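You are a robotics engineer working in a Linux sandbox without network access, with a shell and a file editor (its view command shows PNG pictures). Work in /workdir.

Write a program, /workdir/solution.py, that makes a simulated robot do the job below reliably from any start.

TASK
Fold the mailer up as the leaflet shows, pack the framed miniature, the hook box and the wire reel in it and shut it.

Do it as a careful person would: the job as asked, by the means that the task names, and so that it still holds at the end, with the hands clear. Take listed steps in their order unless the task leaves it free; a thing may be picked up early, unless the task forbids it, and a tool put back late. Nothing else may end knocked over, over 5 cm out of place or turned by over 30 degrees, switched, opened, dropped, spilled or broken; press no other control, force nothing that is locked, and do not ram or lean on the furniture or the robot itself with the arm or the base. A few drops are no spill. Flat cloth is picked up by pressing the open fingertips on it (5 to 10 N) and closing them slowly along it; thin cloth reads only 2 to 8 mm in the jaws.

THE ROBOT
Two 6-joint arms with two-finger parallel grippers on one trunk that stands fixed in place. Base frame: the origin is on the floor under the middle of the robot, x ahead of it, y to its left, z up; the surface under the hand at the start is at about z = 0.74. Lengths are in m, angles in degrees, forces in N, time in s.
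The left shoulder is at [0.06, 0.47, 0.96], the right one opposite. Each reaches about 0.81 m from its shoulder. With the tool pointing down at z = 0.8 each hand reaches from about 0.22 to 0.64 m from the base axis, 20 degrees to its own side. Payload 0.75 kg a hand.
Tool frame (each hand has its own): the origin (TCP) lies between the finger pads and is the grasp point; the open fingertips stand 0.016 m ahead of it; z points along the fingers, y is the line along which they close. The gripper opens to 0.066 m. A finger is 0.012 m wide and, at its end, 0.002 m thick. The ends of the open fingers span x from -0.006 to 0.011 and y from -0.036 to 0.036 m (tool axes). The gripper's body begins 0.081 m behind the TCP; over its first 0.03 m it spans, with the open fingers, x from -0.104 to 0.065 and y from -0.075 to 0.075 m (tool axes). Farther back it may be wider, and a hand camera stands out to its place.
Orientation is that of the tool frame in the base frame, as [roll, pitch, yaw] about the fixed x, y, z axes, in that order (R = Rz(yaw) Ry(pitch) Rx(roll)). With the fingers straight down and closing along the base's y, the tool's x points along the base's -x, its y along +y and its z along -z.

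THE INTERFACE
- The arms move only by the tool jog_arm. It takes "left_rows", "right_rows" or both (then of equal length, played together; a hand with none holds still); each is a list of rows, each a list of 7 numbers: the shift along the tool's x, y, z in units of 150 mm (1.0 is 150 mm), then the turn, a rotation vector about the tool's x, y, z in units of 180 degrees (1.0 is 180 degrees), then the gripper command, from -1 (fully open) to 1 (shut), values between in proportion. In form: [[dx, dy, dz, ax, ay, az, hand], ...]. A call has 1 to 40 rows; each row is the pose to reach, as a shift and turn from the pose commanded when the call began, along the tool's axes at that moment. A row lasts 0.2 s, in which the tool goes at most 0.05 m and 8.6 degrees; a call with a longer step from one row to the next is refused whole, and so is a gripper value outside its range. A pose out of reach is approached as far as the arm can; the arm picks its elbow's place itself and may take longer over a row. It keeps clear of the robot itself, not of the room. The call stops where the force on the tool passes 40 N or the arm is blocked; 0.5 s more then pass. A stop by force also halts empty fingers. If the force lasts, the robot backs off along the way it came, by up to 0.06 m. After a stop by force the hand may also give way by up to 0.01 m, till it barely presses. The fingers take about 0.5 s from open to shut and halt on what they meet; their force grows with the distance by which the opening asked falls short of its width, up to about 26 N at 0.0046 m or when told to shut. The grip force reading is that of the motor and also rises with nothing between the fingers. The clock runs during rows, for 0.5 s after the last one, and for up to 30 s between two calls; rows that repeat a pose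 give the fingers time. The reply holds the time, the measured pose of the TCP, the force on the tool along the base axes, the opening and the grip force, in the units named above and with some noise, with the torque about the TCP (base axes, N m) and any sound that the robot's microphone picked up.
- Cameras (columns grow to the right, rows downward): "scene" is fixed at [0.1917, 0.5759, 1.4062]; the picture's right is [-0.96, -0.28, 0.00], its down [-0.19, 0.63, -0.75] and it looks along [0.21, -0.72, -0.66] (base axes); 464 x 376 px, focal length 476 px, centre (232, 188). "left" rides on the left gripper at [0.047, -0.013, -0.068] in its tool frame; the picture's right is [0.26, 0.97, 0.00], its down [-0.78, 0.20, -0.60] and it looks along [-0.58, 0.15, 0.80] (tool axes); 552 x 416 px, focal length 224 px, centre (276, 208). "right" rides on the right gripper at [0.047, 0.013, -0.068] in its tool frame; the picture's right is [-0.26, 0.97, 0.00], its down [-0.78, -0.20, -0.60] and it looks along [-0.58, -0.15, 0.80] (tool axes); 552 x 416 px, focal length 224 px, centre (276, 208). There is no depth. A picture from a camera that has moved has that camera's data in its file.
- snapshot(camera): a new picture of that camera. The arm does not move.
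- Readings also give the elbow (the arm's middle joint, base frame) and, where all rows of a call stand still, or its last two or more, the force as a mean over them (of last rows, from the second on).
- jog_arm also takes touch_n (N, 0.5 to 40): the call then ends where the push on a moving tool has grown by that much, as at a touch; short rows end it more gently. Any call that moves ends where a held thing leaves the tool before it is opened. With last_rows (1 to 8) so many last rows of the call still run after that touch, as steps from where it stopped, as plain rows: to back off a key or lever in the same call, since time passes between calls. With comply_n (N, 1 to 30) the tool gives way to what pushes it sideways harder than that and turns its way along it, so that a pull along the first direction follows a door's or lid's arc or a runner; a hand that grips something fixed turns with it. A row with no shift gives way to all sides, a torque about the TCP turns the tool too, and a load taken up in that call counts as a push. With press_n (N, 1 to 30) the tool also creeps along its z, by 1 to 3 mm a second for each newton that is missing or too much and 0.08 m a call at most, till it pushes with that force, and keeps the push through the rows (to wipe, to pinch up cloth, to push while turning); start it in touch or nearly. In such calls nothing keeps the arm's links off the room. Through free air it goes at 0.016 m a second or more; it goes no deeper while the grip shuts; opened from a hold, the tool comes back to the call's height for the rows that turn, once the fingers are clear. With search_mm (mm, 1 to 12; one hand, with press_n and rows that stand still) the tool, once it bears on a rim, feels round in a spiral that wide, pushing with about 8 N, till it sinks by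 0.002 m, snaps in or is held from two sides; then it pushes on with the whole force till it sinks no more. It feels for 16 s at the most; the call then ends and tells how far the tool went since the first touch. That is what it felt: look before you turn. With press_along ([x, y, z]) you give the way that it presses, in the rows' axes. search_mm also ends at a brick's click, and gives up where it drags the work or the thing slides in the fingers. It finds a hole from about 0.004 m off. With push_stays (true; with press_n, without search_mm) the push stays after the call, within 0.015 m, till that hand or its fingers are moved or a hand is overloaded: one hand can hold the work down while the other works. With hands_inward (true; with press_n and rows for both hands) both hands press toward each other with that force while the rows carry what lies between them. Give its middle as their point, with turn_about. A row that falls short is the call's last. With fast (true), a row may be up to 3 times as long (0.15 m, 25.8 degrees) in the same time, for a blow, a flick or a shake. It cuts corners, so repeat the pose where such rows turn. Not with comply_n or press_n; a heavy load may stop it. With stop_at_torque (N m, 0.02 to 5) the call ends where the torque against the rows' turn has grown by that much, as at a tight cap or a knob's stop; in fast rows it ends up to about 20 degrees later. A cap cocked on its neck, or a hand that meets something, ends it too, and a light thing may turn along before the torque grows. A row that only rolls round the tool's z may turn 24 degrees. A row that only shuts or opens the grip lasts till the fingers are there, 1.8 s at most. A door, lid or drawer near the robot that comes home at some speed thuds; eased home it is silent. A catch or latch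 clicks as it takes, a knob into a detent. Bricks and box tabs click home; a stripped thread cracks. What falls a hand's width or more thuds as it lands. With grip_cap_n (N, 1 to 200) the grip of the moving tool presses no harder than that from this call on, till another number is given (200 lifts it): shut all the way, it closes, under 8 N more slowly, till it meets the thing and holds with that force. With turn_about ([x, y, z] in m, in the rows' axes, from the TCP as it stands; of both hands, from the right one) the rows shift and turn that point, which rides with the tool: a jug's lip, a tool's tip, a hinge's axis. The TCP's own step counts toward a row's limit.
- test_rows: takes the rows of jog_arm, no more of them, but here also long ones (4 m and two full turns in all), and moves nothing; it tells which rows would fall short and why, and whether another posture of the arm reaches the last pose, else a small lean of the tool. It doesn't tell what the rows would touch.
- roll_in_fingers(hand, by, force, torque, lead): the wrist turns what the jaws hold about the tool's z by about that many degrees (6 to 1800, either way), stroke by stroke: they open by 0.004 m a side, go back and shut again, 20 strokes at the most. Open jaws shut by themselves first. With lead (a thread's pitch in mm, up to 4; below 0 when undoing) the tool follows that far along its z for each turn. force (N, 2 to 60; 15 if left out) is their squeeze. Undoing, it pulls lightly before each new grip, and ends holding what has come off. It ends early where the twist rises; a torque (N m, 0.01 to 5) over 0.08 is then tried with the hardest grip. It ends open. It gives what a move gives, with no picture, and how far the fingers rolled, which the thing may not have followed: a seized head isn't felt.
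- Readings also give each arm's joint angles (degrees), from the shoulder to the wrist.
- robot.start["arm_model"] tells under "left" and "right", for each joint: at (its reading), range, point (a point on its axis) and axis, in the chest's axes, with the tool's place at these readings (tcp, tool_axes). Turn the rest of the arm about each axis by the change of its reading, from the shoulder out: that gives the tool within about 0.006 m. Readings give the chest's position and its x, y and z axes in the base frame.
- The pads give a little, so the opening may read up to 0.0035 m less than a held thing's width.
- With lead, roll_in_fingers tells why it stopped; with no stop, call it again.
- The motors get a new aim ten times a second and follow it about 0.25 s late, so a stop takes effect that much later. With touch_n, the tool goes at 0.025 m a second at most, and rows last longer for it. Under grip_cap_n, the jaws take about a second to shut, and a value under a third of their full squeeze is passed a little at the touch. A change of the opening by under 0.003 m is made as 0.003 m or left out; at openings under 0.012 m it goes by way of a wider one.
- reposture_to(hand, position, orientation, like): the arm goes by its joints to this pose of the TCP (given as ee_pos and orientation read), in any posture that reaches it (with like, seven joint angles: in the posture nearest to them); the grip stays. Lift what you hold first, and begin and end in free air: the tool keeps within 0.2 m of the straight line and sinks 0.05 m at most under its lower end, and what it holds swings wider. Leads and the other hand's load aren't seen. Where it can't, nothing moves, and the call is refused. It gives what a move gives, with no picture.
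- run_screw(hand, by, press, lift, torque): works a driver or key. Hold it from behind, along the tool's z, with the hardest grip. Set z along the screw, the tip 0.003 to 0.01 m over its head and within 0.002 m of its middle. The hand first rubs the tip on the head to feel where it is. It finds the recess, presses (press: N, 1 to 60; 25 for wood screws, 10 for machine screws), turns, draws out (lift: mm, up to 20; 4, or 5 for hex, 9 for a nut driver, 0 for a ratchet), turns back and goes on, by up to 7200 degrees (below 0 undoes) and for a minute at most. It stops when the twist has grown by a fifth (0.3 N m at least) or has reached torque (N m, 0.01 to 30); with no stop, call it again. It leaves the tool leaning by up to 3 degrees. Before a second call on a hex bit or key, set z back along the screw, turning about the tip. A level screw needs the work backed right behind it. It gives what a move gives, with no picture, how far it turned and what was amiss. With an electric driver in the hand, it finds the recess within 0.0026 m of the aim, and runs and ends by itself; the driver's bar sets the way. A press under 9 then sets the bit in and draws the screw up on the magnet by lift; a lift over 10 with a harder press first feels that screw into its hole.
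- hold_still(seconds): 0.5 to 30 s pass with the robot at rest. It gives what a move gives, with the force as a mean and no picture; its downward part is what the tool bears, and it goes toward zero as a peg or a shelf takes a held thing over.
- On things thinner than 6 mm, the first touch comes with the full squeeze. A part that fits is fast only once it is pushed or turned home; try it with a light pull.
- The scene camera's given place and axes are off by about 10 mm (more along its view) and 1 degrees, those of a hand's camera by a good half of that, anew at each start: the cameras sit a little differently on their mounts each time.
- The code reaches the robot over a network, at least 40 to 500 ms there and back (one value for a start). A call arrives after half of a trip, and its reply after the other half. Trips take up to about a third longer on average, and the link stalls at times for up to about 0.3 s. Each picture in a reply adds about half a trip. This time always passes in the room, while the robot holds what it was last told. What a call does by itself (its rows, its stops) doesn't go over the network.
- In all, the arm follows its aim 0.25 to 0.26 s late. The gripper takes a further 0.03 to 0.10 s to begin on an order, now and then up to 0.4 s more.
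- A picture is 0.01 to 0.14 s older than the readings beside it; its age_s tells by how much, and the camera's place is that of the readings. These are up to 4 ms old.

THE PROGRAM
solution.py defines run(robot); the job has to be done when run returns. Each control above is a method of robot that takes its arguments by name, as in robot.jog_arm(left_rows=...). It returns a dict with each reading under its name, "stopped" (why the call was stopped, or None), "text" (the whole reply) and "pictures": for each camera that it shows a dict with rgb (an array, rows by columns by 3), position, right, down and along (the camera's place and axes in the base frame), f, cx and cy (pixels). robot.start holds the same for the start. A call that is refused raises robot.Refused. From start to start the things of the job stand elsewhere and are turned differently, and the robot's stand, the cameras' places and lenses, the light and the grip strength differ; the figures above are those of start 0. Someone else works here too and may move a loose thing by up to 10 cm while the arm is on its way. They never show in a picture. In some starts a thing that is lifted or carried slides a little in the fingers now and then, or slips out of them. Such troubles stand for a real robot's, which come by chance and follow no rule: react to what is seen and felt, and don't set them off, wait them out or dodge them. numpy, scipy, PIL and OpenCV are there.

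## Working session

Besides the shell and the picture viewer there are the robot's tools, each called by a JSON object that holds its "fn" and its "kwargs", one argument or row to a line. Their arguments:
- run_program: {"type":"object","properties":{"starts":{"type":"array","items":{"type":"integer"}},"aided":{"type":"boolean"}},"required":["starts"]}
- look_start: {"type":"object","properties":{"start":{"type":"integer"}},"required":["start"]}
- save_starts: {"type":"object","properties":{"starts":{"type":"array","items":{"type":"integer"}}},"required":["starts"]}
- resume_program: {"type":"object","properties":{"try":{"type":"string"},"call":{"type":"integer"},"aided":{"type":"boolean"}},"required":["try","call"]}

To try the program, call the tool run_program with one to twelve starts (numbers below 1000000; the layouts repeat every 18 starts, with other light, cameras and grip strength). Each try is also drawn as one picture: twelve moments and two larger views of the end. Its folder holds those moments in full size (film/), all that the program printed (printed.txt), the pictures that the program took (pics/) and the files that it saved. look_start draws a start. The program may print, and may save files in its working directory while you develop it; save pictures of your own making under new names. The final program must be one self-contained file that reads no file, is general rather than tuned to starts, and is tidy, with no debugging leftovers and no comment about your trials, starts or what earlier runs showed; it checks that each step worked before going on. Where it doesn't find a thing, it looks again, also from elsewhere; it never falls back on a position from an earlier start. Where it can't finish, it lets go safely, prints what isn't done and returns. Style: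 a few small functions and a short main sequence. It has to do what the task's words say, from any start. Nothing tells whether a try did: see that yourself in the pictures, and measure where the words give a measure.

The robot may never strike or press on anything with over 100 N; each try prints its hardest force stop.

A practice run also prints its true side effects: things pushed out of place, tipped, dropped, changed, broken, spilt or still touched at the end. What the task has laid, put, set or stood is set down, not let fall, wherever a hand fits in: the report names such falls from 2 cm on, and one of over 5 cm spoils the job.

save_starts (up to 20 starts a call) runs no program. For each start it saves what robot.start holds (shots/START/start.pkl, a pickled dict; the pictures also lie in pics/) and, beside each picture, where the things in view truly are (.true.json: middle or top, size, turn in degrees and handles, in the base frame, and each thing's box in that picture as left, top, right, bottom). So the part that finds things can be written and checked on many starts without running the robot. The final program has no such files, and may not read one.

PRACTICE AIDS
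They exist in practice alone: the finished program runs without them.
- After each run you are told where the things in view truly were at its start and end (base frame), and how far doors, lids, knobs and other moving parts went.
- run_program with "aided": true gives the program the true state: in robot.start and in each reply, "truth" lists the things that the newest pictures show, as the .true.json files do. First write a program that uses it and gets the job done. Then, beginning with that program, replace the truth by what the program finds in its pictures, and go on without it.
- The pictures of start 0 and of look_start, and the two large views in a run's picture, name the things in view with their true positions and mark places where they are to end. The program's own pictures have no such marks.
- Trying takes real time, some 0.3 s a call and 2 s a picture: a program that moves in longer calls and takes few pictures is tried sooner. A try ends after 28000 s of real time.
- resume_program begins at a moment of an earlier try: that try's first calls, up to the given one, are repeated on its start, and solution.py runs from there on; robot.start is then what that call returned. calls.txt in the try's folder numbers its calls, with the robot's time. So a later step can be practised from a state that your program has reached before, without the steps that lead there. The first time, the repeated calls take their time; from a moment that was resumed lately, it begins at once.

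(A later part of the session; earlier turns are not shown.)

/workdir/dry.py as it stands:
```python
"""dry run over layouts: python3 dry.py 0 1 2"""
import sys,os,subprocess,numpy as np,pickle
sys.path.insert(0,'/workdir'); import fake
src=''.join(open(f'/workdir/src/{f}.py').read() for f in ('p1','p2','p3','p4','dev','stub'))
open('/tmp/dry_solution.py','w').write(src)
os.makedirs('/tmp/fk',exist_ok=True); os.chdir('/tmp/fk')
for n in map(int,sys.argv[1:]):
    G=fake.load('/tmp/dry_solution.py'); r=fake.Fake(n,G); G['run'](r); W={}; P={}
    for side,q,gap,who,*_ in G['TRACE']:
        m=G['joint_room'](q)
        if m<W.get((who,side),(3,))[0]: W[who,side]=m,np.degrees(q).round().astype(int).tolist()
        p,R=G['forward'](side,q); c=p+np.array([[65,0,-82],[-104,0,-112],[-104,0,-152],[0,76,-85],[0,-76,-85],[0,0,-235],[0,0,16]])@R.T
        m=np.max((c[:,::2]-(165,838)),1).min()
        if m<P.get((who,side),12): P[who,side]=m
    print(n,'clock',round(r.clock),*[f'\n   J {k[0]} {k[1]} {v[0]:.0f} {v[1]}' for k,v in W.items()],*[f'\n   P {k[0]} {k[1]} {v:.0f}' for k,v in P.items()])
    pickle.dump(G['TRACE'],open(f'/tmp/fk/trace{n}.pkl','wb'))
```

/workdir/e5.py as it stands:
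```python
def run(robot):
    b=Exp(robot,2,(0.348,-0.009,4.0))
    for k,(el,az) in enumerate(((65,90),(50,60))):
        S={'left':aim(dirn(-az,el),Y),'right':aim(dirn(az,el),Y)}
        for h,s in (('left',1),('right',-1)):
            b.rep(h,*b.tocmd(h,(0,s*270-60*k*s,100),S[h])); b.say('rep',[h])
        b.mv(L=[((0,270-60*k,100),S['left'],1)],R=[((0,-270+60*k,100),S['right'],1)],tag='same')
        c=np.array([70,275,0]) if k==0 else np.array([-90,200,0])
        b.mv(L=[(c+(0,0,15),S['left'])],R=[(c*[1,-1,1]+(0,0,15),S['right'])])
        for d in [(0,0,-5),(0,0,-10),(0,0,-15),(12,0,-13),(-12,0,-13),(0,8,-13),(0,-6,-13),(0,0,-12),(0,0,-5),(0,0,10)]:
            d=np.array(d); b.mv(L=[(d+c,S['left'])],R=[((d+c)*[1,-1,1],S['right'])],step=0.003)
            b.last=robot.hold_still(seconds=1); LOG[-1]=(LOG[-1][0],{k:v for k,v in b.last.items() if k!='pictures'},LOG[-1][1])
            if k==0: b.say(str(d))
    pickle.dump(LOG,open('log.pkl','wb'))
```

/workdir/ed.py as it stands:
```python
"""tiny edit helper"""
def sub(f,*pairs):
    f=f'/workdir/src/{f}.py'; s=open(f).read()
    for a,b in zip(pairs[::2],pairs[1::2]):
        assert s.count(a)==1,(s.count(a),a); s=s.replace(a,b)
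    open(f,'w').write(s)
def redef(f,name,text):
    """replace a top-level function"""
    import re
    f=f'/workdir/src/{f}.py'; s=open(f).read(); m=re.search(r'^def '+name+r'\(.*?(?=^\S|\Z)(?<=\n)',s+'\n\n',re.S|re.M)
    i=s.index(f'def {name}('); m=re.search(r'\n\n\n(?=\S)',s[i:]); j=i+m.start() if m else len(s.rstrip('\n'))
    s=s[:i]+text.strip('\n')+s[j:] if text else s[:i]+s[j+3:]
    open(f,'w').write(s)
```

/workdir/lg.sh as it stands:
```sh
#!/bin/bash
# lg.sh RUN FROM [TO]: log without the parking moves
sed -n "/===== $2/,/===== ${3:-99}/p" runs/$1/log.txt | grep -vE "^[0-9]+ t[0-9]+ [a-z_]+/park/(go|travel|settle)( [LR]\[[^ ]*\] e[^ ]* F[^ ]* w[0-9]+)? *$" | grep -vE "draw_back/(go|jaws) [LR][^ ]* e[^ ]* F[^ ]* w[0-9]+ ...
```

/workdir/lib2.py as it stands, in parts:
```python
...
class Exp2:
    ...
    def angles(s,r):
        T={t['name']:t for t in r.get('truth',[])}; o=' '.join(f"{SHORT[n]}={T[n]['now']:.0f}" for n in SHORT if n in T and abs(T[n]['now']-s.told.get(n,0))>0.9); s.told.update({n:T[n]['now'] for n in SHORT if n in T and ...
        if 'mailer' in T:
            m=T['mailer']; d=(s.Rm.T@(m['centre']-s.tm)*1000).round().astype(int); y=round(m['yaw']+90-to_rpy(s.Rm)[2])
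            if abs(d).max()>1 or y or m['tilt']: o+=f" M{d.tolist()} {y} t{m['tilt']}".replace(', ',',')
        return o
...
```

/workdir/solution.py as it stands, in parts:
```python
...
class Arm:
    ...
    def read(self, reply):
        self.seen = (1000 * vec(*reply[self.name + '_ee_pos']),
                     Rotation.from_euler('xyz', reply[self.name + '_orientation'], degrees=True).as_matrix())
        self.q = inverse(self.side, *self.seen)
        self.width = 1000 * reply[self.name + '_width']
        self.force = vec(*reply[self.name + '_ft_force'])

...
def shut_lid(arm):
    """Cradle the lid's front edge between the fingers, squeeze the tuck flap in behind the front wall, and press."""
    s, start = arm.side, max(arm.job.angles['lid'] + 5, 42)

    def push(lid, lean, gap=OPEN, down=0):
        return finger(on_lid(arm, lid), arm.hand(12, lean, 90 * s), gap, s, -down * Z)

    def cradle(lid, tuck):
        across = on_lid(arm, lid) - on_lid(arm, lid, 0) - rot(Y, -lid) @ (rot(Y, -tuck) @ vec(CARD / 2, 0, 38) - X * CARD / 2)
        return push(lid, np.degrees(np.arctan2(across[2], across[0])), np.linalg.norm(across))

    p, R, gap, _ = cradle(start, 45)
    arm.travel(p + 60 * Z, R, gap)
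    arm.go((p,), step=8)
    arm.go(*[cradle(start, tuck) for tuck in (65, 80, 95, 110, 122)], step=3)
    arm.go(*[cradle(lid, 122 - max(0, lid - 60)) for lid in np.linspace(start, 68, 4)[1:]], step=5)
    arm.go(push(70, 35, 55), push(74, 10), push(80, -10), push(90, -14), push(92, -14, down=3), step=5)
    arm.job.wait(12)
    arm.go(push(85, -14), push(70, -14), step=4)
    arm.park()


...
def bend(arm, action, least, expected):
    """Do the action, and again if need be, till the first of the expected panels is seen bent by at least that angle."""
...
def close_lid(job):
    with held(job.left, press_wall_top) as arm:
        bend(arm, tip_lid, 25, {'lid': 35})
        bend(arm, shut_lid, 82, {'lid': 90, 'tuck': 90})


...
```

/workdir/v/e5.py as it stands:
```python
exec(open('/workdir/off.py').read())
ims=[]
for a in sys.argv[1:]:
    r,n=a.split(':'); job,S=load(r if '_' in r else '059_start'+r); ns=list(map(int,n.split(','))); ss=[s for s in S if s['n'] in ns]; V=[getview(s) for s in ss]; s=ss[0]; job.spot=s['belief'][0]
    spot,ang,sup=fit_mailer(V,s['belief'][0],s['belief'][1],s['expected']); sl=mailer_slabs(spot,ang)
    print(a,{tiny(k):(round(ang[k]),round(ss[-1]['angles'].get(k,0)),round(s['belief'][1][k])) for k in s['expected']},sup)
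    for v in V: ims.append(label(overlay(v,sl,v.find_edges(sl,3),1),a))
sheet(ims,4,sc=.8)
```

```bash
cd /workdir; export OMP_NUM_THREADS=1; grep "# state" runs/064_start14/log.txt | sed 's/.*spot/spot/' | head -5; grep "# state" /tmp/fk/log.txt | sed 's/.*spot/spot/' | head -3; python3 dry.py 14 >/dev/null; grep "# state" /tmp/fk/log.txt | sed 's/.*spot/spot/' | head -5; W=200 ./lg.sh 064_start14 1 2 | cut -c1-130 | head -70
```

```text
spot [ 412.2 -101.5  -39.6] cpu 7
spot [365. -15.   0.] cpu 0
spot [374.3 -29.2 -32.7] cpu 3
spot [368.3 -15.3  -1.4] cpu 2
spot [369.7 -17.3  -1.5] cpu 1
spot [289. -73.  11.] cpu 0
spot [289. -73.  11.] cpu 0
spot [316. -16. -59.] cpu 0
spot [412. -97. -39.] cpu 0
spot [316. -16. -59.] cpu 0
spot [316. -16. -59.] cpu 0
spot [365. -15.   0.] cpu 0
spot [365. -15.   0.] cpu 0
# ===== 1 bring the blank within reach
116 more_views/snap 
# look err [ 1.1  0.3 -0. ] 
118 press/go R[1,-1,13] e[1,-1,-1] F[-1,1,2] w66 
119 press/go R[1,-1,3] e[1,-1,0] F[-1,2,13] w66 
120 slide_to/go R[-75,38,3] e[17,2,0] F[4,-7,10] w66 M[-80,27,8,1,0]
# state spot [365. -15.   0.] cpu 0
# ===== 2 fold the back ears
# ===== 10 shut the lid
776 more_views/snap 
# look err [ 0.4 -1.9 -0.3] Rw 86/98 
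778 press_wall_top/go L[0,101,74] e[0,1,-2] F[-2,3,2] w0 
779 press_wall_top/go L[1,100,67] e[1,0,1] F[3,-3,15] w0 
781 more_views/snap 
# look err [ 0.5 -0.6  0. ] Lbe 83/90 tuck 73/56 Rw 86/98 
783 tip_lid/go R[80,-14,143] e[-1,1,-2] F[1,0,3] w0 
784 tip_lid/go R[-19,-16,103] e[4,-1,2] F[2,0,5] w0 lid=62 H[29,-31,-90,11,0] W[-19,-34,88,11,0]
785 tip_lid/wait L[1,99,67] e[0,0,1] F[2,-1,17] w0 R[-20,-16,102] e[3,-1,1] F[1,0,3] w0 M[-5,4,0,1,0]
786 tip_lid/go R[26,-15,214] e[0,0,-1] F[0,0,-3] w0 lid=36
790 more_views/snap 
793 more_views/snap 
798 more_views/snap 
800 park/travel R[-55,-200,174] e[0,0,-1] F[3,3,0] w66 F[1,40,1,11,0]
# look err [ 1.3 -0.6  0.1] Lbe 83/90 tuck 73/56 Rw 86/98 
802 more_views/snap 
# look err [ 0.9 -0.8  0.1] Lbe 83/90 tuck 73/56 Rw 86/98 
804 shut_lid/go R[-28,-14,136] e[0,1,-1] F[1,1,3] w55 lid=41
805 shut_lid/go R[-22,-11,117] e[-7,4,-1] F[-3,0,5] w35 lid=48 tuck=112
806 shut_lid/go R[-39,-11,83] e[-6,4,1] F[-1,3,4] w38 lid=68 tuck=108
807 shut_lid/go R[-62,-15,71] e[1,0,0] F[1,3,6] w66 lid=91 tuck=88
808 shut_lid/wait L[1,99,67] e[-1,0,1] F[1,0,18] w0 
809 shut_lid/go R[-58,-15,102] e[-1,0,-1] F[0,0,-4] w66 
813 more_views/snap 
816 more_views/snap 
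821 more_views/snap 
# look err [ 0.7 -0.1 -0.5] Lbe 83/90 lid 83/91 
# state front=89 Lfe=90 Lo=90 Rbe=90 Lt=79 Ri=100 Rt=79 Rfe=90 Rw=98 Ro=90 Li=100 lid=91 tuck=88 back=91 Lbe=90 Lw=95 spot [375.7 
```

```bash
cd /workdir; export OMP_NUM_THREADS=1; for r in runs/064_start*; do echo "$r $(sed -n '/===== 10/,$p' $r/log.txt | grep 'snap' | tail -3 | cut -d' ' -f1 | tr '\n' ',') $(sed -n '/===== 10/,$p' $r/log.txt | grep 'look err' | tail -1)"; done; python3 v/e5.py 064_start14:813,816,821; python3 - <<'E'
import cv2
im=cv2.imread('/workdir/v/a.png'); cv2.imwrite('/workdir/v/a.png',cv2.resize(im[:,:1326],None,fx=1.4,fy=1.4,interpolation=cv2.INTER_CUBIC))
E
```

```text
runs/064_start11 720,723,728, # look err [-0.  -0.5  0.4] lid 84/91 
runs/064_start13 739,742,747, # look err [0.1 0.5 0.1] Lt 80/86 Li 99/94 lid 84/91 
runs/064_start14 813,816,821, # look err [ 0.7 -0.1 -0.5] Lbe 83/90 lid 83/91 
runs/064_start15 897,900,905, # look err [ 0.9 -0.  -0.3] lid 84/91 
runs/064_start17 802,805,810, # look err [-0.8  0.6  0.4] Lw 84/96 lid 85/91 
runs/064_start2 739,742,747, # look err [-0.3 -0.7 -0. ] Lw 88/98 lid 84/91 
runs/064_start3 903,906,911, # look err [-0.5 -0.6 -0.2] Lbe 84/90 lid 84/91 
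runs/064_start36  
runs/064_start4  
runs/064_start45 730,733,738, # look err [-0.2 -0.3 -0.5] lid 85/91 
runs/064_start6 729,732,737, # look err [-0.7  1.   0.2] Lw 88/96 lid 84/91 
runs/064_start8  
064_start14:813,816,821 {'lid': (83, 91, 36), 'tuck': (91, 88, 73)} 626
```

View /workdir/v/a.png

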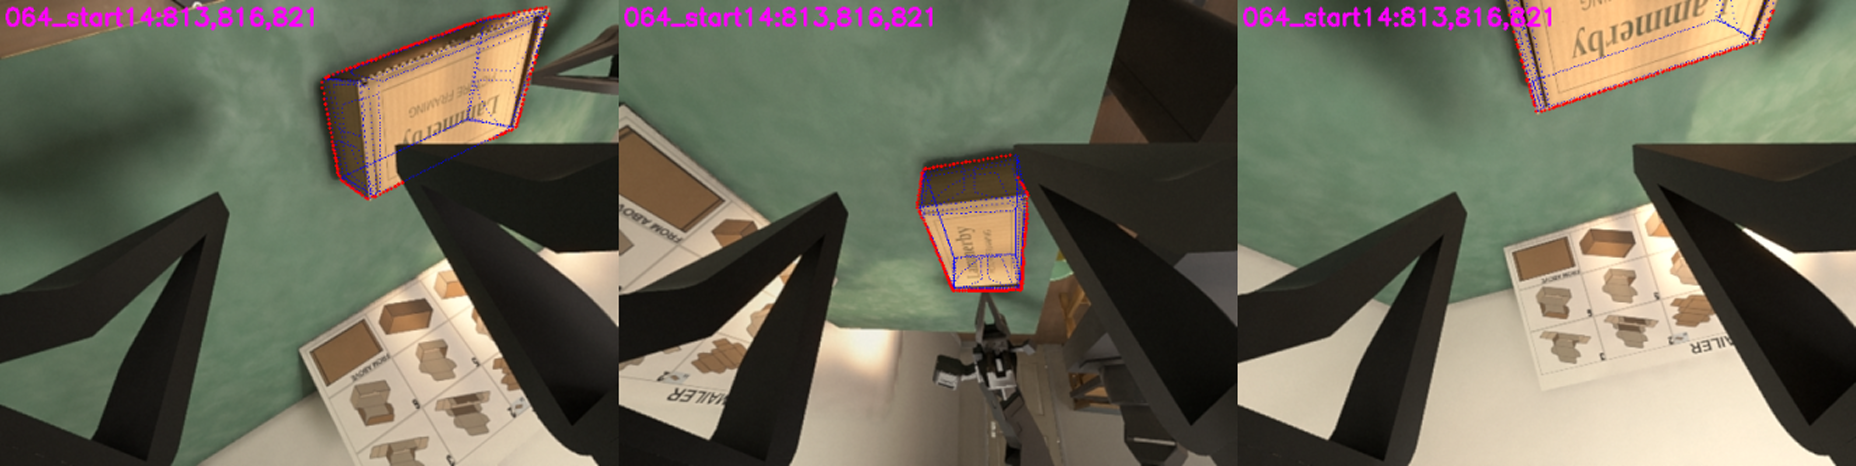

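```bash
cd /workdir; export OMP_NUM_THREADS=1; python3 - <<'E'
from ed import *
sub('p3', "s, start = arm.side, max(arm.job.angles['lid'] + 5, 42)", "s, start = arm.side, np.clip(arm.job.angles['lid'] + 5, 42, 56)")
sub('p4', "bend(arm, shut_lid, 82,", "bend(arm, shut_lid, 79,")
E
python3 dry.py 3 | tail -3; ./build.sh src/dev.py; python3 -c "import ast;ast.parse(open('solution.py').read())"
```

```text
3 clock 1233
```

{"fn": "run_program", "kwargs": {
  "starts": [4,8,36,108,109,113,115,117,118,120,122,124],
  "aided": true
}}

```text
start 4: the program ran to its end; ended at 1801 s after 854 calls; force stops 0; side effects: none; picture: runs/065_start4/film.png
truly, at the start (base frame, m): mailer middle [0.361, -0.108, 0.741], turned -70.0 degrees; framed miniature middle [0.476, 0.288, 0.748], turned 160.0 degrees; mailer inside top [0.365, -0.106, 0.743], turned -70.0 degrees; hook box middle [0.583, -0.372, 0.748], turned 49.0 degrees; wire reel middle [0.451, -0.389, 0.748], turned 88.0 degrees; mailer right inner wall middle [0.432, -0.299, 0.741], turned to 0.0 degrees (shut 90.0, open 0.0); mailer right front ear middle [0.325, -0.253, 0.741], turned to -0.0 degrees (shut 90.0, open 0.0); mailer right wall top middle [0.42, -0.267, 0.741], turned to 0.0 degrees (shut 90.0, open 0.0); mailer right outer wall middle [0.408, -0.234, 0.741], turned to -0.0 degrees (shut 90.0, open 0.0); mailer left wall top middle [0.302, 0.052, 0.741], turned to 0.0 degrees (shut 90.0, open 0.0); mailer left outer wall middle [0.314, 0.019, 0.741], turned to -0.0 degrees (shut 90.0, open 0.0); mailer left inner wall middle [0.29, 0.084, 0.741], turned to 0.0 degrees (shut 90.0, open 0.0); mailer left front ear middle [0.239, -0.021, 0.741], turned to -0.0 degrees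 (shut 90.0, open 0.0); mailer right back ear middle [0.483, -0.194, 0.741], turned to 0.0 degrees (shut 90.0, open 0.0); mailer left back ear middle [0.397, 0.038, 0.741], turned to 0.0 degrees (shut 90.0, open 0.0); mailer front wall middle [0.281, -0.137, 0.741], turned to -0.0 degrees (shut 90.0, open 0.0)
truly, at the end (base frame, m): mailer middle [0.372, -0.008, 0.741], turned -89.0 degrees; framed miniature middle [0.374, 0.027, 0.751], turned 1.0 degrees; mailer inside top [0.376, -0.008, 0.743], turned -89.0 degrees; hook box middle [0.405, -0.041, 0.751], turned 91.0 degrees; wire reel middle [0.36, -0.047, 0.751], turned 108.0 degrees; mailer right wall top middle [0.373, -0.108, 0.805], turned to 82.6 degrees (shut 90.0, open 0.0); mailer left wall top middle [0.371, 0.092, 0.805], turned to 75.6 degrees (shut 90.0, open 0.0); mailer right outer wall middle [0.373, -0.111, 0.773], turned to 89.6 degrees (shut 90.0, open 0.0); mailer left outer wall middle [0.371, 0.096, 0.773], turned to 89.7 degrees (shut 90.0, open 0.0); mailer left inner wall middle [0.371, 0.089, 0.775], turned to 103.5 degrees (shut 90.0, open 0.0); mailer right inner wall middle [0.373, -0.104, 0.774], turned to 96.7 degrees (shut 90.0, open 0.0); mailer right lid wing middle [0.374, -0.096, 0.78], turned to 99.4 degrees (shut 90.0, open 0.0); mailer left lid wing middle [0.372, 0.081, 0.779], turned to 97.7 degrees (shut 90.0, open 0.0); mailer lid middle [0.372, -0.008, 0.802], turned to 91.3 degrees (shut 90.0, open 0.0); mailer front wall middle [0.318, -0.009, 0.773], turned to 89.3 degrees (shut 90.0, open 0.0); mailer tuck flap middle [0.321, -0.008, 0.772], turned to 88.3 degrees (shut 90.0, open 0.0)
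truly, parts that move: mailer right inner wall turns from 90 (shut) to 0 (open) degrees: 0 at the start, 0 to 101.4 on the way, 96.7 at the end; mailer right front ear turns from 90 (shut) to 0 (open) degrees: -0 at the start, -19.5 to 156.8 on the way, 89.5 at the end; mailer right wall top turns from 90 (shut) to 0 (open) degrees: 0 at the start, 0 to 98.1 on the way, 82.6 at the end; mailer right outer wall turns from 90 (shut) to 0 (open) degrees: -0 at the start, -0.1 to 90.7 on the way, 89.6 at the end; mailer left wall top turns from 90 (shut) to 0 (open) degrees: 0 at the start, 0 to 79.8 on the way, 75.6 at the end; mailer left outer wall turns from 90 (shut) to 0 (open) degrees: -0 at the start, -0.1 to 90.4 on the way, 89.7 at the end; mailer left inner wall turns from 90 (shut) to 0 (open) degrees: 0 at the start, 0 to 117.5 on the way, 103.5 at the end; mailer left front ear turns from 90 (shut) to 0 (open) degrees: -0 at the start, -19.5 to 151.7 on the way, 89.5 at the end
6 TROUBLE the left outer wall panel is not bent far enough

start 8: the program ran to its end; ended at 1477 s after 735 calls; force stops 0; side effects: none; picture: runs/065_start8/film.png
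truly, at the start (base frame, m): mailer middle [0.345, -0.097, 0.741], turned -72.0 degrees; framed miniature middle [0.51, 0.212, 0.748], turned -38.0 degrees; mailer inside top [0.349, -0.096, 0.743], turned -72.0 degrees; hook box middle [0.369, -0.446, 0.748], turned 32.0 degrees; wire reel middle [0.526, -0.281, 0.748], turned 23.0 degrees; mailer left outer wall middle [0.303, 0.031, 0.741], turned to -0.0 degrees (shut 90.0, open 0.0); mailer left back ear middle [0.387, 0.047, 0.741], turned to 0.0 degrees (shut 90.0, open 0.0); mailer left wall top middle [0.292, 0.065, 0.741], turned to 0.0 degrees (shut 90.0, open 0.0); mailer back wall middle [0.427, -0.07, 0.741], turned to -0.0 degrees (shut 90.0, open 0.0); mailer left inner wall middle [0.282, 0.097, 0.741], turned to 0.0 degrees (shut 90.0, open 0.0); mailer left front ear middle [0.227, -0.005, 0.741], turned to -0.0 degrees (shut 90.0, open 0.0); mailer left lid wing middle [0.471, 0.066, 0.741], turned to 0.0 degrees (shut 90.0, open 0.0); mailer front wall middle [0.264, -0.123, 0.741], turned to 0.0 degrees (shut 90.0, open 0.0); mailer lid middle [0.506, -0.044, 0.741], turned to -0.0 degrees (shut 90.0, open 0.0); mailer right inner wall middle [0.409, -0.291, 0.741], turned to 0.0 degrees (shut 90.0, open 0.0); mailer right wall top middle [0.398, -0.258, 0.741], turned to 0.0 degrees (shut 90.0, open 0.0)
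truly, at the end (base frame, m): mailer middle [0.379, -0.019, 0.741], turned -89.0 degrees; framed miniature middle [0.381, 0.016, 0.751], turned -178.0 degrees; mailer inside top [0.383, -0.019, 0.743], turned -89.0 degrees; hook box middle [0.41, -0.055, 0.751], turned 91.0 degrees; wire reel middle [0.365, -0.06, 0.751], turned 24.0 degrees; mailer right wall top middle [0.38, -0.119, 0.805], turned to 82.2 degrees (shut 90.0, open 0.0); mailer left wall top middle [0.378, 0.081, 0.805], turned to 81.7 degrees (shut 90.0, open 0.0); mailer right outer wall middle [0.38, -0.122, 0.773], turned to 89.6 degrees (shut 90.0, open 0.0); mailer left outer wall middle [0.377, 0.085, 0.773], turned to 89.6 degrees (shut 90.0, open 0.0); mailer right inner wall middle [0.38, -0.115, 0.774], turned to 97.0 degrees (shut 90.0, open 0.0); mailer left inner wall middle [0.378, 0.077, 0.775], turned to 97.6 degrees (shut 90.0, open 0.0); mailer right lid wing middle [0.381, -0.108, 0.779], turned to 97.5 degrees (shut 90.0, open 0.0); mailer left lid wing middle [0.379, 0.071, 0.779], turned to 95.8 degrees (shut 90.0, open 0.0); mailer right back ear middle [0.41, -0.119, 0.771], turned to 89.5 degrees (shut 90.0, open 0.0); mailer lid middle [0.379, -0.019, 0.802], turned to 91.3 degrees (shut 90.0, open 0.0); mailer front wall middle [0.324, -0.02, 0.773], turned to 89.3 degrees (shut 90.0, open 0.0)
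truly, parts that move: mailer left outer wall turns from 90 (shut) to 0 (open) degrees: -0 at the start, -0.1 to 90.9 on the way, 89.6 at the end; mailer left back ear turns from 90 (shut) to 0 (open) degrees: 0 at the start, 0 to 155.5 on the way, 89.5 at the end; mailer left wall top turns from 90 (shut) to 0 (open) degrees: 0 at the start, -0.1 to 91 on the way, 81.7 at the end; mailer back wall turns from 90 (shut) to 0 (open) degrees: -0 at the start, -0 to 91.1 on the way, 91 at the end; mailer left inner wall turns from 90 (shut) to 0 (open) degrees: 0 at the start, -0.1 to 109.8 on the way, 97.6 at the end; mailer left front ear turns from 90 (shut) to 0 (open) degrees: -0 at the start, -17.1 to 149 on the way, 89.5 at the end; mailer left lid wing turns from 90 (shut) to 0 (open) degrees: 0 at the start, -0.5 to 162.8 on the way, 95.8 at the end; mailer front wall turns from 90 (shut) to 0 (open) degrees: 0 at the start, 0 to 142.7 on the way, 89.3 at the end

start 36: the program ran to its end; ended at 1869 s after 842 calls; force stops 0; side effects: none; picture: runs/065_start36/film.png
truly, at the start (base frame, m): mailer middle [0.347, -0.091, 0.741], turned -91.0 degrees; framed miniature middle [0.506, 0.205, 0.748], turned 32.0 degrees; mailer inside top [0.351, -0.091, 0.743], turned -91.0 degrees; hook box middle [0.554, -0.313, 0.748], turned -148.0 degrees; wire reel middle [0.465, -0.297, 0.748], turned 95.0 degrees; mailer left front ear middle [0.265, 0.035, 0.741], turned to -0.0 degrees (shut 90.0, open 0.0); mailer left outer wall middle [0.35, 0.044, 0.741], turned to -0.0 degrees (shut 90.0, open 0.0); mailer left wall top middle [0.35, 0.079, 0.741], turned to 0.0 degrees (shut 90.0, open 0.0); mailer left inner wall middle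 [0.351, 0.113, 0.741], turned to 0.0 degrees (shut 90.0, open 0.0); mailer right inner wall middle [0.342, -0.295, 0.741], turned to 0.0 degrees (shut 90.0, open 0.0); mailer front wall middle [0.261, -0.089, 0.741], turned to 0.0 degrees (shut 90.0, open 0.0); mailer left back ear middle [0.433, 0.031, 0.741], turned to 0.0 degrees (shut 90.0, open 0.0); mailer right wall top middle [0.343, -0.261, 0.741], turned to 0.0 degrees (shut 90.0, open 0.0); mailer right back ear middle [0.428, -0.216, 0.741], turned to 0.0 degrees (shut 90.0, open 0.0); mailer right outer wall middle [0.343, -0.226, 0.741], turned to -0.0 degrees (shut 90.0, open 0.0); mailer right lid wing middle [0.514, -0.21, 0.741], turned to 0.0 degrees (shut 90.0, open 0.0)
truly, at the end (base frame, m): mailer middle [0.38, -0.011, 0.741], turned -93.0 degrees; framed miniature middle [0.389, 0.023, 0.751], turned -3.0 degrees; mailer inside top [0.384, -0.011, 0.743], turned -93.0 degrees; hook box middle [0.411, -0.048, 0.751], turned -94.0 degrees; wire reel middle [0.365, -0.051, 0.751], turned 94.0 degrees; mailer left wall top middle [0.386, 0.089, 0.805], turned to 80.6 degrees (shut 90.0, open 0.0); mailer right wall top middle [0.375, -0.111, 0.805], turned to 81.4 degrees (shut 90.0, open 0.0); mailer left outer wall middle [0.386, 0.092, 0.773], turned to 89.6 degrees (shut 90.0, open 0.0); mailer right outer wall middle [0.374, -0.114, 0.773], turned to 89.6 degrees (shut 90.0, open 0.0); mailer left inner wall middle [0.386, 0.085, 0.775], turned to 98.6 degrees (shut 90.0, open 0.0); mailer left lid wing middle [0.387, 0.078, 0.779], turned to 97.5 degrees (shut 90.0, open 0.0); mailer right inner wall middle [0.375, -0.107, 0.775], turned to 97.8 degrees (shut 90.0, open 0.0); mailer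 right lid wing middle [0.377, -0.1, 0.779], turned to 97.4 degrees (shut 90.0, open 0.0); mailer lid middle [0.381, -0.011, 0.802], turned to 91.3 degrees (shut 90.0, open 0.0); mailer front wall middle [0.326, -0.008, 0.773], turned to 89.3 degrees (shut 90.0, open 0.0); mailer tuck flap middle [0.329, -0.008, 0.772], turned to 88.3 degrees (shut 90.0, open 0.0)
truly, parts that move: mailer left front ear turns from 90 (shut) to 0 (open) degrees: -0 at the start, -13.9 to 148.3 on the way, 89.5 at the end; mailer left outer wall turns from 90 (shut) to 0 (open) degrees: -0 at the start, -0.1 to 90.4 on the way, 89.6 at the end; mailer left wall top turns from 90 (shut) to 0 (open) degrees: 0 at the start, 0 to 87.6 on the way, 80.6 at the end; mailer left inner wall turns from 90 (shut) to 0 (open) degrees: 0 at the start, 0 to 104.6 on the way, 98.6 at the end; mailer right inner wall turns from 90 (shut) to 0 (open) degrees: 0 at the start, 0 to 105.5 on the way, 97.8 at the end; mailer front wall turns from 90 (shut) to 0 (open) degrees: 0 at the start, 0 to 141.6 on the way, 89.3 at the end; mailer left back ear turns from 90 (shut) to 0 (open) degrees: 0 at the start, 0 to 155.8 on the way, 89.5 at the end; mailer right wall top turns from 90 (shut) to 0 (open) degrees: 0 at the start, 0 to 91.8 on the way, 81.4 at the end
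the hook box is not in the fingers
the fingers came down on the hook box
the fingers came down on the hook box
the hook box is not in the fingers

start 108: the program ran to its end; ended at 1732 s after 760 calls; force stops 0; side effects: none; picture: runs/065_start108/film.png
truly, at the start (base frame, m): mailer middle [0.347, -0.091, 0.741], turned -91.0 degrees; framed miniature middle [0.506, 0.205, 0.748], turned 32.0 degrees; mailer inside top [0.351, -0.091, 0.743], turned -91.0 degrees; hook box middle [0.554, -0.313, 0.748], turned -148.0 degrees; wire reel middle [0.465, -0.297, 0.748], turned 95.0 degrees; mailer left outer wall middle [0.35, 0.044, 0.741], turned to -0.0 degrees (shut 90.0, open 0.0); mailer right inner wall middle [0.342, -0.295, 0.741], turned to 0.0 degrees (shut 90.0, open 0.0); mailer right back ear middle [0.428, -0.216, 0.741], turned to 0.0 degrees (shut 90.0, open 0.0); mailer left wall top middle [0.35, 0.079, 0.741], turned to 0.0 degrees (shut 90.0, open 0.0); mailer right lid wing middle [0.514, -0.21, 0.741], turned to 0.0 degrees (shut 90.0, open 0.0); mailer left inner wall middle [0.351, 0.113, 0.741], turned to 0.0 degrees (shut 90.0, open 0.0); mailer right wall top middle [0.343, -0.261, 0.741], turned to 0.0 degrees (shut 90.0, open 0.0); mailer left back ear middle [0.433, 0.031, 0.741], turned to 0.0 degrees (shut 90.0, open 0.0); mailer left front ear middle [0.265, 0.035, 0.741], turned to -0.0 degrees (shut 90.0, open 0.0); mailer right outer wall middle [0.343, -0.226, 0.741], turned to -0.0 degrees (shut 90.0, open 0.0); mailer back wall middle [0.432, -0.093, 0.741], turned to -0.0 degrees (shut 90.0, open 0.0)
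truly, at the end (base frame, m): mailer middle [0.37, -0.017, 0.741], turned -90.0 degrees; framed miniature middle [0.375, 0.018, 0.751], turned 0.0 degrees; mailer inside top [0.374, -0.017, 0.743], turned -90.0 degrees; hook box middle [0.4, -0.055, 0.751], turned -91.0 degrees; wire reel middle [0.356, -0.058, 0.751], turned 101.0 degrees; mailer left wall top middle [0.37, 0.083, 0.805], turned to 80.5 degrees (shut 90.0, open 0.0); mailer right wall top middle [0.37, -0.118, 0.805], turned to 81.7 degrees (shut 90.0, open 0.0); mailer right front ear middle [0.34, -0.118, 0.772], turned to 89.5 degrees (shut 90.0, open 0.0); mailer left outer wall middle [0.37, 0.086, 0.773], turned to 89.6 degrees (shut 90.0, open 0.0); mailer right outer wall middle [0.37, -0.121, 0.773], turned to 89.6 degrees (shut 90.0, open 0.0); mailer left inner wall middle [0.37, 0.079, 0.775], turned to 98.8 degrees (shut 90.0, open 0.0); mailer left lid wing middle [0.371, 0.071, 0.78], turned to 99.4 degrees (shut 90.0, open 0.0); mailer right inner wall middle [0.37, -0.114, 0.775], turned to 97.6 degrees (shut 90.0, open 0.0); mailer right lid wing middle [0.371, -0.107, 0.779], turned to 96.6 degrees (shut 90.0, open 0.0); mailer right back ear middle [0.4, -0.117, 0.771], turned to 89.5 degrees (shut 90.0, open 0.0); mailer lid middle [0.37, -0.017, 0.802], turned to 91.3 degrees (shut 90.0, open 0.0)
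truly, parts that move: mailer left outer wall turns from 90 (shut) to 0 (open) degrees: -0 at the start, -0 to 90.4 on the way, 89.6 at the end; mailer right inner wall turns from 90 (shut) to 0 (open) degrees: 0 at the start, 0 to 102.3 on the way, 97.6 at the end; mailer right back ear turns from 90 (shut) to 0 (open) degrees: 0 at the start, 0 to 153.5 on the way, 89.5 at the end; mailer left wall top turns from 90 (shut) to 0 (open) degrees: 0 at the start, 0 to 90.9 on the way, 80.5 at the end; mailer right lid wing turns from 90 (shut) to 0 (open) degrees: 0 at the start, 0 to 163.9 on the way, 96.6 at the end; mailer left inner wall turns from 90 (shut) to 0 (open) degrees: 0 at the start, -0.1 to 111.2 on the way, 98.8 at the end; mailer right wall top turns from 90 (shut) to 0 (open) degrees: 0 at the start, -0.1 to 93.3 on the way, 81.7 at the end; mailer left back ear turns from 90 (shut) to 0 (open) degrees: 0 at the start, 0 to 154.4 on the way, 89.5 at the end

start 109: the program ran to its end; ended at 1576 s after 745 calls; force stops 0; side effects: none; picture: runs/065_start109/film.png
truly, at the start (base frame, m): mailer middle [0.355, -0.106, 0.741], turned -110.0 degrees; framed miniature middle [0.609, 0.253, 0.748], turned 102.0 degrees; mailer inside top [0.359, -0.108, 0.743], turned -110.0 degrees; hook box middle [0.546, -0.343, 0.748], turned 56.0 degrees; wire reel middle [0.325, -0.419, 0.748], turned 32.0 degrees; mailer left front ear middle [0.318, 0.038, 0.741], turned to -0.0 degrees (shut 90.0, open 0.0); mailer left wall top middle [0.412, 0.053, 0.741], turned to 0.0 degrees (shut 90.0, open 0.0); mailer left outer wall middle [0.401, 0.021, 0.741], turned to -0.0 degrees (shut 90.0, open 0.0); mailer left inner wall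 middle [0.424, 0.086, 0.741], turned to 0.0 degrees (shut 90.0, open 0.0); mailer left back ear middle [0.476, -0.018, 0.741], turned to 0.0 degrees (shut 90.0, open 0.0); mailer front wall middle [0.275, -0.078, 0.741], turned to -0.0 degrees (shut 90.0, open 0.0); mailer right lid wing middle [0.476, -0.272, 0.741], turned to 0.0 degrees (shut 90.0, open 0.0); mailer right back ear middle [0.393, -0.251, 0.741], turned to 0.0 degrees (shut 90.0, open 0.0); mailer right inner wall middle [0.287, -0.299, 0.741], turned to 0.0 degrees (shut 90.0, open 0.0); mailer right wall top middle [0.298, -0.266, 0.741], turned to 0.0 degrees (shut 90.0, open 0.0); mailer back wall middle [0.436, -0.135, 0.741], turned to -0.0 degrees (shut 90.0, open 0.0)
truly, at the end (base frame, m): mailer middle [0.361, -0.012, 0.741], turned -91.0 degrees; framed miniature middle [0.368, 0.022, 0.751], turned -180.0 degrees; mailer inside top [0.365, -0.012, 0.743], turned -91.0 degrees; hook box middle [0.393, -0.049, 0.751], turned 90.0 degrees; wire reel middle [0.348, -0.052, 0.751], turned 60.0 degrees; mailer right wall top middle [0.36, -0.112, 0.805], turned to 82.9 degrees (shut 90.0, open 0.0); mailer left wall top middle [0.363, 0.088, 0.805], turned to 86.4 degrees (shut 90.0, open 0.0); mailer right outer wall middle [0.36, -0.115, 0.773], turned to 89.6 degrees (shut 90.0, open 0.0); mailer left outer wall middle [0.363, 0.092, 0.773], turned to 89.6 degrees (shut 90.0, open 0.0); mailer right inner wall middle [0.36, -0.108, 0.774], turned to 96.4 degrees (shut 90.0, open 0.0); mailer right lid wing middle [0.361, -0.101, 0.779], turned to 96.9 degrees (shut 90.0, open 0.0); mailer left inner wall middle [0.363, 0.085, 0.774], turned to 93.0 degrees (shut 90.0, open 0.0); mailer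 left lid wing middle [0.364, 0.077, 0.78], turned to 99.0 degrees (shut 90.0, open 0.0); mailer right back ear middle [0.39, -0.112, 0.771], turned to 89.5 degrees (shut 90.0, open 0.0); mailer lid middle [0.362, -0.012, 0.802], turned to 91.3 degrees (shut 90.0, open 0.0); mailer front wall middle [0.307, -0.011, 0.773], turned to 89.3 degrees (shut 90.0, open 0.0)
truly, parts that move: mailer left front ear turns from 90 (shut) to 0 (open) degrees: -0 at the start, -17 to 151.7 on the way, 89.5 at the end; mailer left wall top turns from 90 (shut) to 0 (open) degrees: 0 at the start, 0 to 91 on the way, 86.4 at the end; mailer left outer wall turns from 90 (shut) to 0 (open) degrees: -0 at the start, -0.1 to 90.4 on the way, 89.6 at the end; mailer left inner wall turns from 90 (shut) to 0 (open) degrees: 0 at the start, -0.1 to 111.6 on the way, 93 at the end; mailer left back ear turns from 90 (shut) to 0 (open) degrees: 0 at the start, 0 to 155.8 on the way, 89.5 at the end; mailer front wall turns from 90 (shut) to 0 (open) degrees: -0 at the start, -0 to 142.6 on the way, 89.3 at the end; mailer right lid wing turns from 90 (shut) to 0 (open) degrees: 0 at the start, 0 to 164.5 on the way, 96.9 at the end; mailer right back ear turns from 90 (shut) to 0 (open) degrees: 0 at the start, 0 to 153 on the way, 89.5 at the end

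start 113: the program ran to its end; ended at 1583 s after 731 calls; force stops 0; side effects: none; picture: runs/065_start113/film.png
truly, at the start (base frame, m): mailer middle [0.289, -0.073, 0.741], turned -79.0 degrees; framed miniature middle [0.417, 0.254, 0.748], turned -23.0 degrees; mailer inside top [0.293, -0.072, 0.743], turned -79.0 degrees; hook box middle [0.593, -0.318, 0.748], turned -97.0 degrees; wire reel middle [0.441, -0.28, 0.748], turned 117.0 degrees; mailer right inner wall middle [0.33, -0.273, 0.741], turned to 0.0 degrees (shut 90.0, open 0.0); mailer right wall top middle [0.323, -0.24, 0.741], turned to 0.0 degrees (shut 90.0, open 0.0); mailer right back ear middle [0.396, -0.178, 0.741], turned to 0.0 degrees (shut 90.0, open 0.0); mailer right outer wall middle [0.316, -0.206, 0.741], turned to -0.0 degrees (shut 90.0, open 0.0); mailer left outer wall middle [0.263, 0.059, 0.741], turned to -0.0 degrees (shut 90.0, open 0.0); mailer left wall top middle [0.256, 0.093, 0.741], turned to 0.0 degrees (shut 90.0, open 0.0); mailer right lid wing middle [0.479, -0.152, 0.741], turned to 0.0 degrees (shut 90.0, open 0.0); mailer left inner wall middle [0.249, 0.127, 0.741], turned to 0.0 degrees (shut 90.0, open 0.0); mailer left back ear middle [0.347, 0.065, 0.741], turned to 0.0 degrees (shut 90.0, open 0.0); mailer left front ear middle [0.182, 0.031, 0.741], turned to -0.0 degrees (shut 90.0, open 0.0); mailer right front ear middle [0.232, -0.211, 0.741], turned to -0.0 degrees (shut 90.0, open 0.0)
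truly, at the end (base frame, m): mailer middle [0.377, -0.013, 0.741], turned -88.0 degrees; framed miniature middle [0.376, 0.021, 0.751], turned -178.0 degrees; mailer inside top [0.381, -0.013, 0.743], turned -88.0 degrees; hook box middle [0.411, -0.047, 0.751], turned -88.0 degrees; wire reel middle [0.365, -0.054, 0.751], turned 117.0 degrees; mailer left wall top middle [0.373, 0.087, 0.805], turned to 83.4 degrees (shut 90.0, open 0.0); mailer right wall top middle [0.38, -0.113, 0.805], turned to 80.7 degrees (shut 90.0, open 0.0); mailer left outer wall middle [0.373, 0.09, 0.773], turned to 89.6 degrees (shut 90.0, open 0.0); mailer right outer wall middle [0.38, -0.117, 0.773], turned to 89.6 degrees (shut 90.0, open 0.0); mailer left inner wall middle [0.373, 0.083, 0.774], turned to 95.9 degrees (shut 90.0, open 0.0); mailer left lid wing middle [0.375, 0.076, 0.779], turned to 95.9 degrees (shut 90.0, open 0.0); mailer right inner wall middle [0.38, -0.11, 0.775], turned to 98.6 degrees (shut 90.0, open 0.0); mailer right lid wing middle [0.381, -0.102, 0.779], turned to 96.5 degrees (shut 90.0, open 0.0); mailer lid middle [0.377, -0.013, 0.802], turned to 91.3 degrees (shut 90.0, open 0.0); mailer front wall middle [0.322, -0.015, 0.773], turned to 89.3 degrees (shut 90.0, open 0.0); mailer tuck flap middle [0.325, -0.015, 0.772], turned to 88.3 degrees (shut 90.0, open 0.0)
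truly, parts that move: mailer right inner wall turns from 90 (shut) to 0 (open) degrees: 0 at the start, 0 to 110.3 on the way, 98.6 at the end; mailer right wall top turns from 90 (shut) to 0 (open) degrees: 0 at the start, -0.1 to 91.9 on the way, 80.7 at the end; mailer right back ear turns from 90 (shut) to 0 (open) degrees: 0 at the start, 0 to 155.9 on the way, 89.5 at the end; mailer right outer wall turns from 90 (shut) to 0 (open) degrees: -0 at the start, -0.1 to 90.4 on the way, 89.6 at the end; mailer left outer wall turns from 90 (shut) to 0 (open) degrees: -0 at the start, -0.1 to 90.5 on the way, 89.6 at the end; mailer left wall top turns from 90 (shut) to 0 (open) degrees: 0 at the start, -0.2 to 88.2 on the way, 83.4 at the end; mailer right lid wing turns from 90 (shut) to 0 (open) degrees: 0 at the start, 0 to 163.9 on the way, 96.5 at the end; mailer left inner wall turns from 90 (shut) to 0 (open) degrees: 0 at the start, -0.2 to 110.3 on the way, 95.9 at the end

start 115: the program ran to its end; ended at 1513 s after 781 calls; force stops 0; side effects: none; picture: runs/065_start115/film.png
truly, at the start (base frame, m): mailer middle [0.305, -0.096, 0.741], turned -71.0 degrees; framed miniature middle [0.447, 0.354, 0.748], turned -100.0 degrees; mailer inside top [0.309, -0.095, 0.743], turned -71.0 degrees; hook box middle [0.393, -0.401, 0.748], turned 93.0 degrees; wire reel middle [0.541, -0.293, 0.748], turned 27.0 degrees; mailer right wall top middle [0.36, -0.257, 0.741], turned to 0.0 degrees (shut 90.0, open 0.0); mailer right inner wall middle [0.371, -0.289, 0.741], turned to 0.0 degrees (shut 90.0, open 0.0); mailer right outer wall middle [0.348, -0.224, 0.741], turned to -0.0 degrees (shut 90.0, open 0.0); mailer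 right front ear middle [0.265, -0.24, 0.741], turned to -0.0 degrees (shut 90.0, open 0.0); mailer right back ear middle [0.424, -0.186, 0.741], turned to 0.0 degrees (shut 90.0, open 0.0); mailer left wall top middle [0.25, 0.065, 0.741], turned to 0.0 degrees (shut 90.0, open 0.0); mailer left outer wall middle [0.261, 0.032, 0.741], turned to -0.0 degrees (shut 90.0, open 0.0); mailer left inner wall middle [0.239, 0.097, 0.741], turned to 0.0 degrees (shut 90.0, open 0.0); mailer left back ear middle [0.345, 0.048, 0.741], turned to 0.0 degrees (shut 90.0, open 0.0); mailer right lid wing middle [0.503, -0.15, 0.741], turned to 0.0 degrees (shut 90.0, open 0.0); mailer left front ear middle [0.185, -0.006, 0.741], turned to -0.0 degrees (shut 90.0, open 0.0)
truly, at the end (base frame, m): mailer middle [0.368, -0.013, 0.741], turned -91.0 degrees; framed miniature middle [0.368, 0.021, 0.751], turned -180.0 degrees; mailer inside top [0.372, -0.013, 0.743], turned -91.0 degrees; hook box middle [0.398, -0.049, 0.751], turned -91.0 degrees; wire reel middle [0.351, -0.054, 0.751], turned 26.0 degrees; mailer right wall top middle [0.366, -0.113, 0.805], turned to 83.5 degrees (shut 90.0, open 0.0); mailer left wall top middle [0.369, 0.087, 0.805], turned to 84.7 degrees (shut 90.0, open 0.0); mailer left outer wall middle [0.369, 0.09, 0.773], turned to 89.6 degrees (shut 90.0, open 0.0); mailer right outer wall middle [0.366, -0.117, 0.773], turned to 89.6 degrees (shut 90.0, open 0.0); mailer left inner wall middle [0.369, 0.083, 0.774], turned to 94.6 degrees (shut 90.0, open 0.0); mailer right inner wall middle [0.366, -0.11, 0.774], turned to 95.8 degrees (shut 90.0, open 0.0); mailer left lid wing middle [0.37, 0.076, 0.779], turned to 96.6 degrees (shut 90.0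, open 0.0); mailer right lid wing middle [0.367, -0.102, 0.779], turned to 97.8 degrees (shut 90.0, open 0.0); mailer right back ear middle [0.396, -0.114, 0.771], turned to 89.5 degrees (shut 90.0, open 0.0); mailer lid middle [0.368, -0.013, 0.802], turned to 91.3 degrees (shut 90.0, open 0.0); mailer front wall middle [0.313, -0.012, 0.773], turned to 89.3 degrees (shut 90.0, open 0.0)
truly, parts that move: mailer right wall top turns from 90 (shut) to 0 (open) degrees: 0 at the start, -0.2 to 88.3 on the way, 83.5 at the end; mailer right inner wall turns from 90 (shut) to 0 (open) degrees: 0 at the start, -0.1 to 109.1 on the way, 95.8 at the end; mailer right outer wall turns from 90 (shut) to 0 (open) degrees: -0 at the start, -0.1 to 90.5 on the way, 89.6 at the end; mailer right front ear turns from 90 (shut) to 0 (open) degrees: -0 at the start, -13.7 to 155.6 on the way, 89.5 at the end; mailer right back ear turns from 90 (shut) to 0 (open) degrees: 0 at the start, 0 to 155.7 on the way, 89.5 at the end; mailer left wall top turns from 90 (shut) to 0 (open) degrees: 0 at the start, -0.5 to 87 on the way, 84.7 at the end; mailer left outer wall turns from 90 (shut) to 0 (open) degrees: -0 at the start, -0.1 to 90.6 on the way, 89.6 at the end; mailer left inner wall turns from 90 (shut) to 0 (open) degrees: 0 at the start, -0.4 to 105 on the way, 94.6 at the end
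the framed miniature is not in the fingers

start 117: the program ran to its end; ended at 1507 s after 750 calls; force stops 0; side effects: none; picture: runs/065_start117/film.png
truly, at the start (base frame, m): mailer middle [0.323, -0.084, 0.741], turned -87.0 degrees; framed miniature middle [0.41, 0.23, 0.748], turned 173.0 degrees; mailer inside top [0.327, -0.084, 0.743], turned -87.0 degrees; hook box middle [0.586, -0.311, 0.748], turned 39.0 degrees; wire reel middle [0.5, -0.297, 0.748], turned -111.0 degrees; mailer left outer wall middle [0.315, 0.051, 0.741], turned to -0.0 degrees (shut 90.0, open 0.0); mailer left wall top middle [0.313, 0.086, 0.741], turned to 0.0 degrees (shut 90.0, open 0.0); mailer left back ear middle [0.4, 0.045, 0.741], turned to 0.0 degrees (shut 90.0, open 0.0); mailer left inner wall middle [0.311, 0.12, 0.741], turned to 0.0 degrees (shut 90.0, open 0.0); mailer left front ear middle [0.232, 0.035, 0.741], turned to -0.0 degrees (shut 90.0, open 0.0); mailer right inner wall middle [0.336, -0.288, 0.741], turned to 0.0 degrees (shut 90.0, open 0.0); mailer left lid wing middle [0.486, 0.041, 0.741], turned to 0.0 degrees (shut 90.0, open 0.0); mailer right wall top middle [0.334, -0.254, 0.741], turned to 0.0 degrees (shut 90.0, open 0.0); mailer back wall middle [0.409, -0.079, 0.741], turned to -0.0 degrees (shut 90.0, open 0.0); mailer right outer wall middle [0.332, -0.219, 0.741], turned to -0.0 degrees (shut 90.0, open 0.0); mailer right back ear middle [0.415, -0.203, 0.741], turned to 0.0 degrees (shut 90.0, open 0.0)
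truly, at the end (base frame, m): mailer middle [0.375, -0.008, 0.741], turned -89.0 degrees; framed miniature middle [0.381, 0.025, 0.751], turned -179.0 degrees; mailer inside top [0.379, -0.008, 0.743], turned -89.0 degrees; hook box middle [0.405, -0.044, 0.751], turned 90.0 degrees; wire reel middle [0.361, -0.048, 0.751], turned -111.0 degrees; mailer left wall top middle [0.374, 0.092, 0.805], turned to 84.4 degrees (shut 90.0, open 0.0); mailer right wall top middle [0.377, -0.108, 0.805], turned to 79.9 degrees (shut 90.0, open 0.0); mailer left outer wall middle [0.374, 0.095, 0.773], turned to 89.6 degrees (shut 90.0, open 0.0); mailer right outer wall middle [0.377, -0.112, 0.773], turned to 89.6 degrees (shut 90.0, open 0.0); mailer left lid wing middle [0.375, 0.082, 0.779], turned to 94.3 degrees (shut 90.0, open 0.0); mailer left inner wall middle [0.374, 0.088, 0.774], turned to 94.9 degrees (shut 90.0, open 0.0); mailer right inner wall middle [0.376, -0.105, 0.775], turned to 99.4 degrees (shut 90.0, open 0.0); mailer right lid wing middle [0.378, -0.097, 0.779], turned to 97.5 degrees (shut 90.0, open 0.0); mailer right back ear middle [0.406, -0.108, 0.771], turned to 89.5 degrees (shut 90.0, open 0.0); mailer lid middle [0.376, -0.008, 0.802], turned to 91.3 degrees (shut 90.0, open 0.0); mailer front wall middle [0.321, -0.009, 0.773], turned to 89.3 degrees (shut 90.0, open 0.0)
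truly, parts that move: mailer left outer wall turns from 90 (shut) to 0 (open) degrees: -0 at the start, -0.1 to 90.5 on the way, 89.6 at the end; mailer left wall top turns from 90 (shut) to 0 (open) degrees: 0 at the start, -0.1 to 89.3 on the way, 84.4 at the end; mailer left back ear turns from 90 (shut) to 0 (open) degrees: 0 at the start, 0 to 156.5 on the way, 89.5 at the end; mailer left inner wall turns from 90 (shut) to 0 (open) degrees: 0 at the start, 0 to 110.8 on the way, 94.9 at the end; mailer left front ear turns from 90 (shut) to 0 (open) degrees: -0 at the start, -18.2 to 153.1 on the way, 89.5 at the end; mailer right inner wall turns from 90 (shut) to 0 (open) degrees: 0 at the start, -0.1 to 110.9 on the way, 99.4 at the end; mailer left lid wing turns from 90 (shut) to 0 (open) degrees: 0 at the start, -1.4 to 160.2 on the way, 94.3 at the end; mailer right wall top turns from 90 (shut) to 0 (open) degrees: 0 at the start, -0.1 to 89.7 on the way, 79.9 at the end

start 118: the program ran to its end; ended at 1592 s after 788 calls; force stops 0; side effects: none; picture: runs/065_start118/film.png
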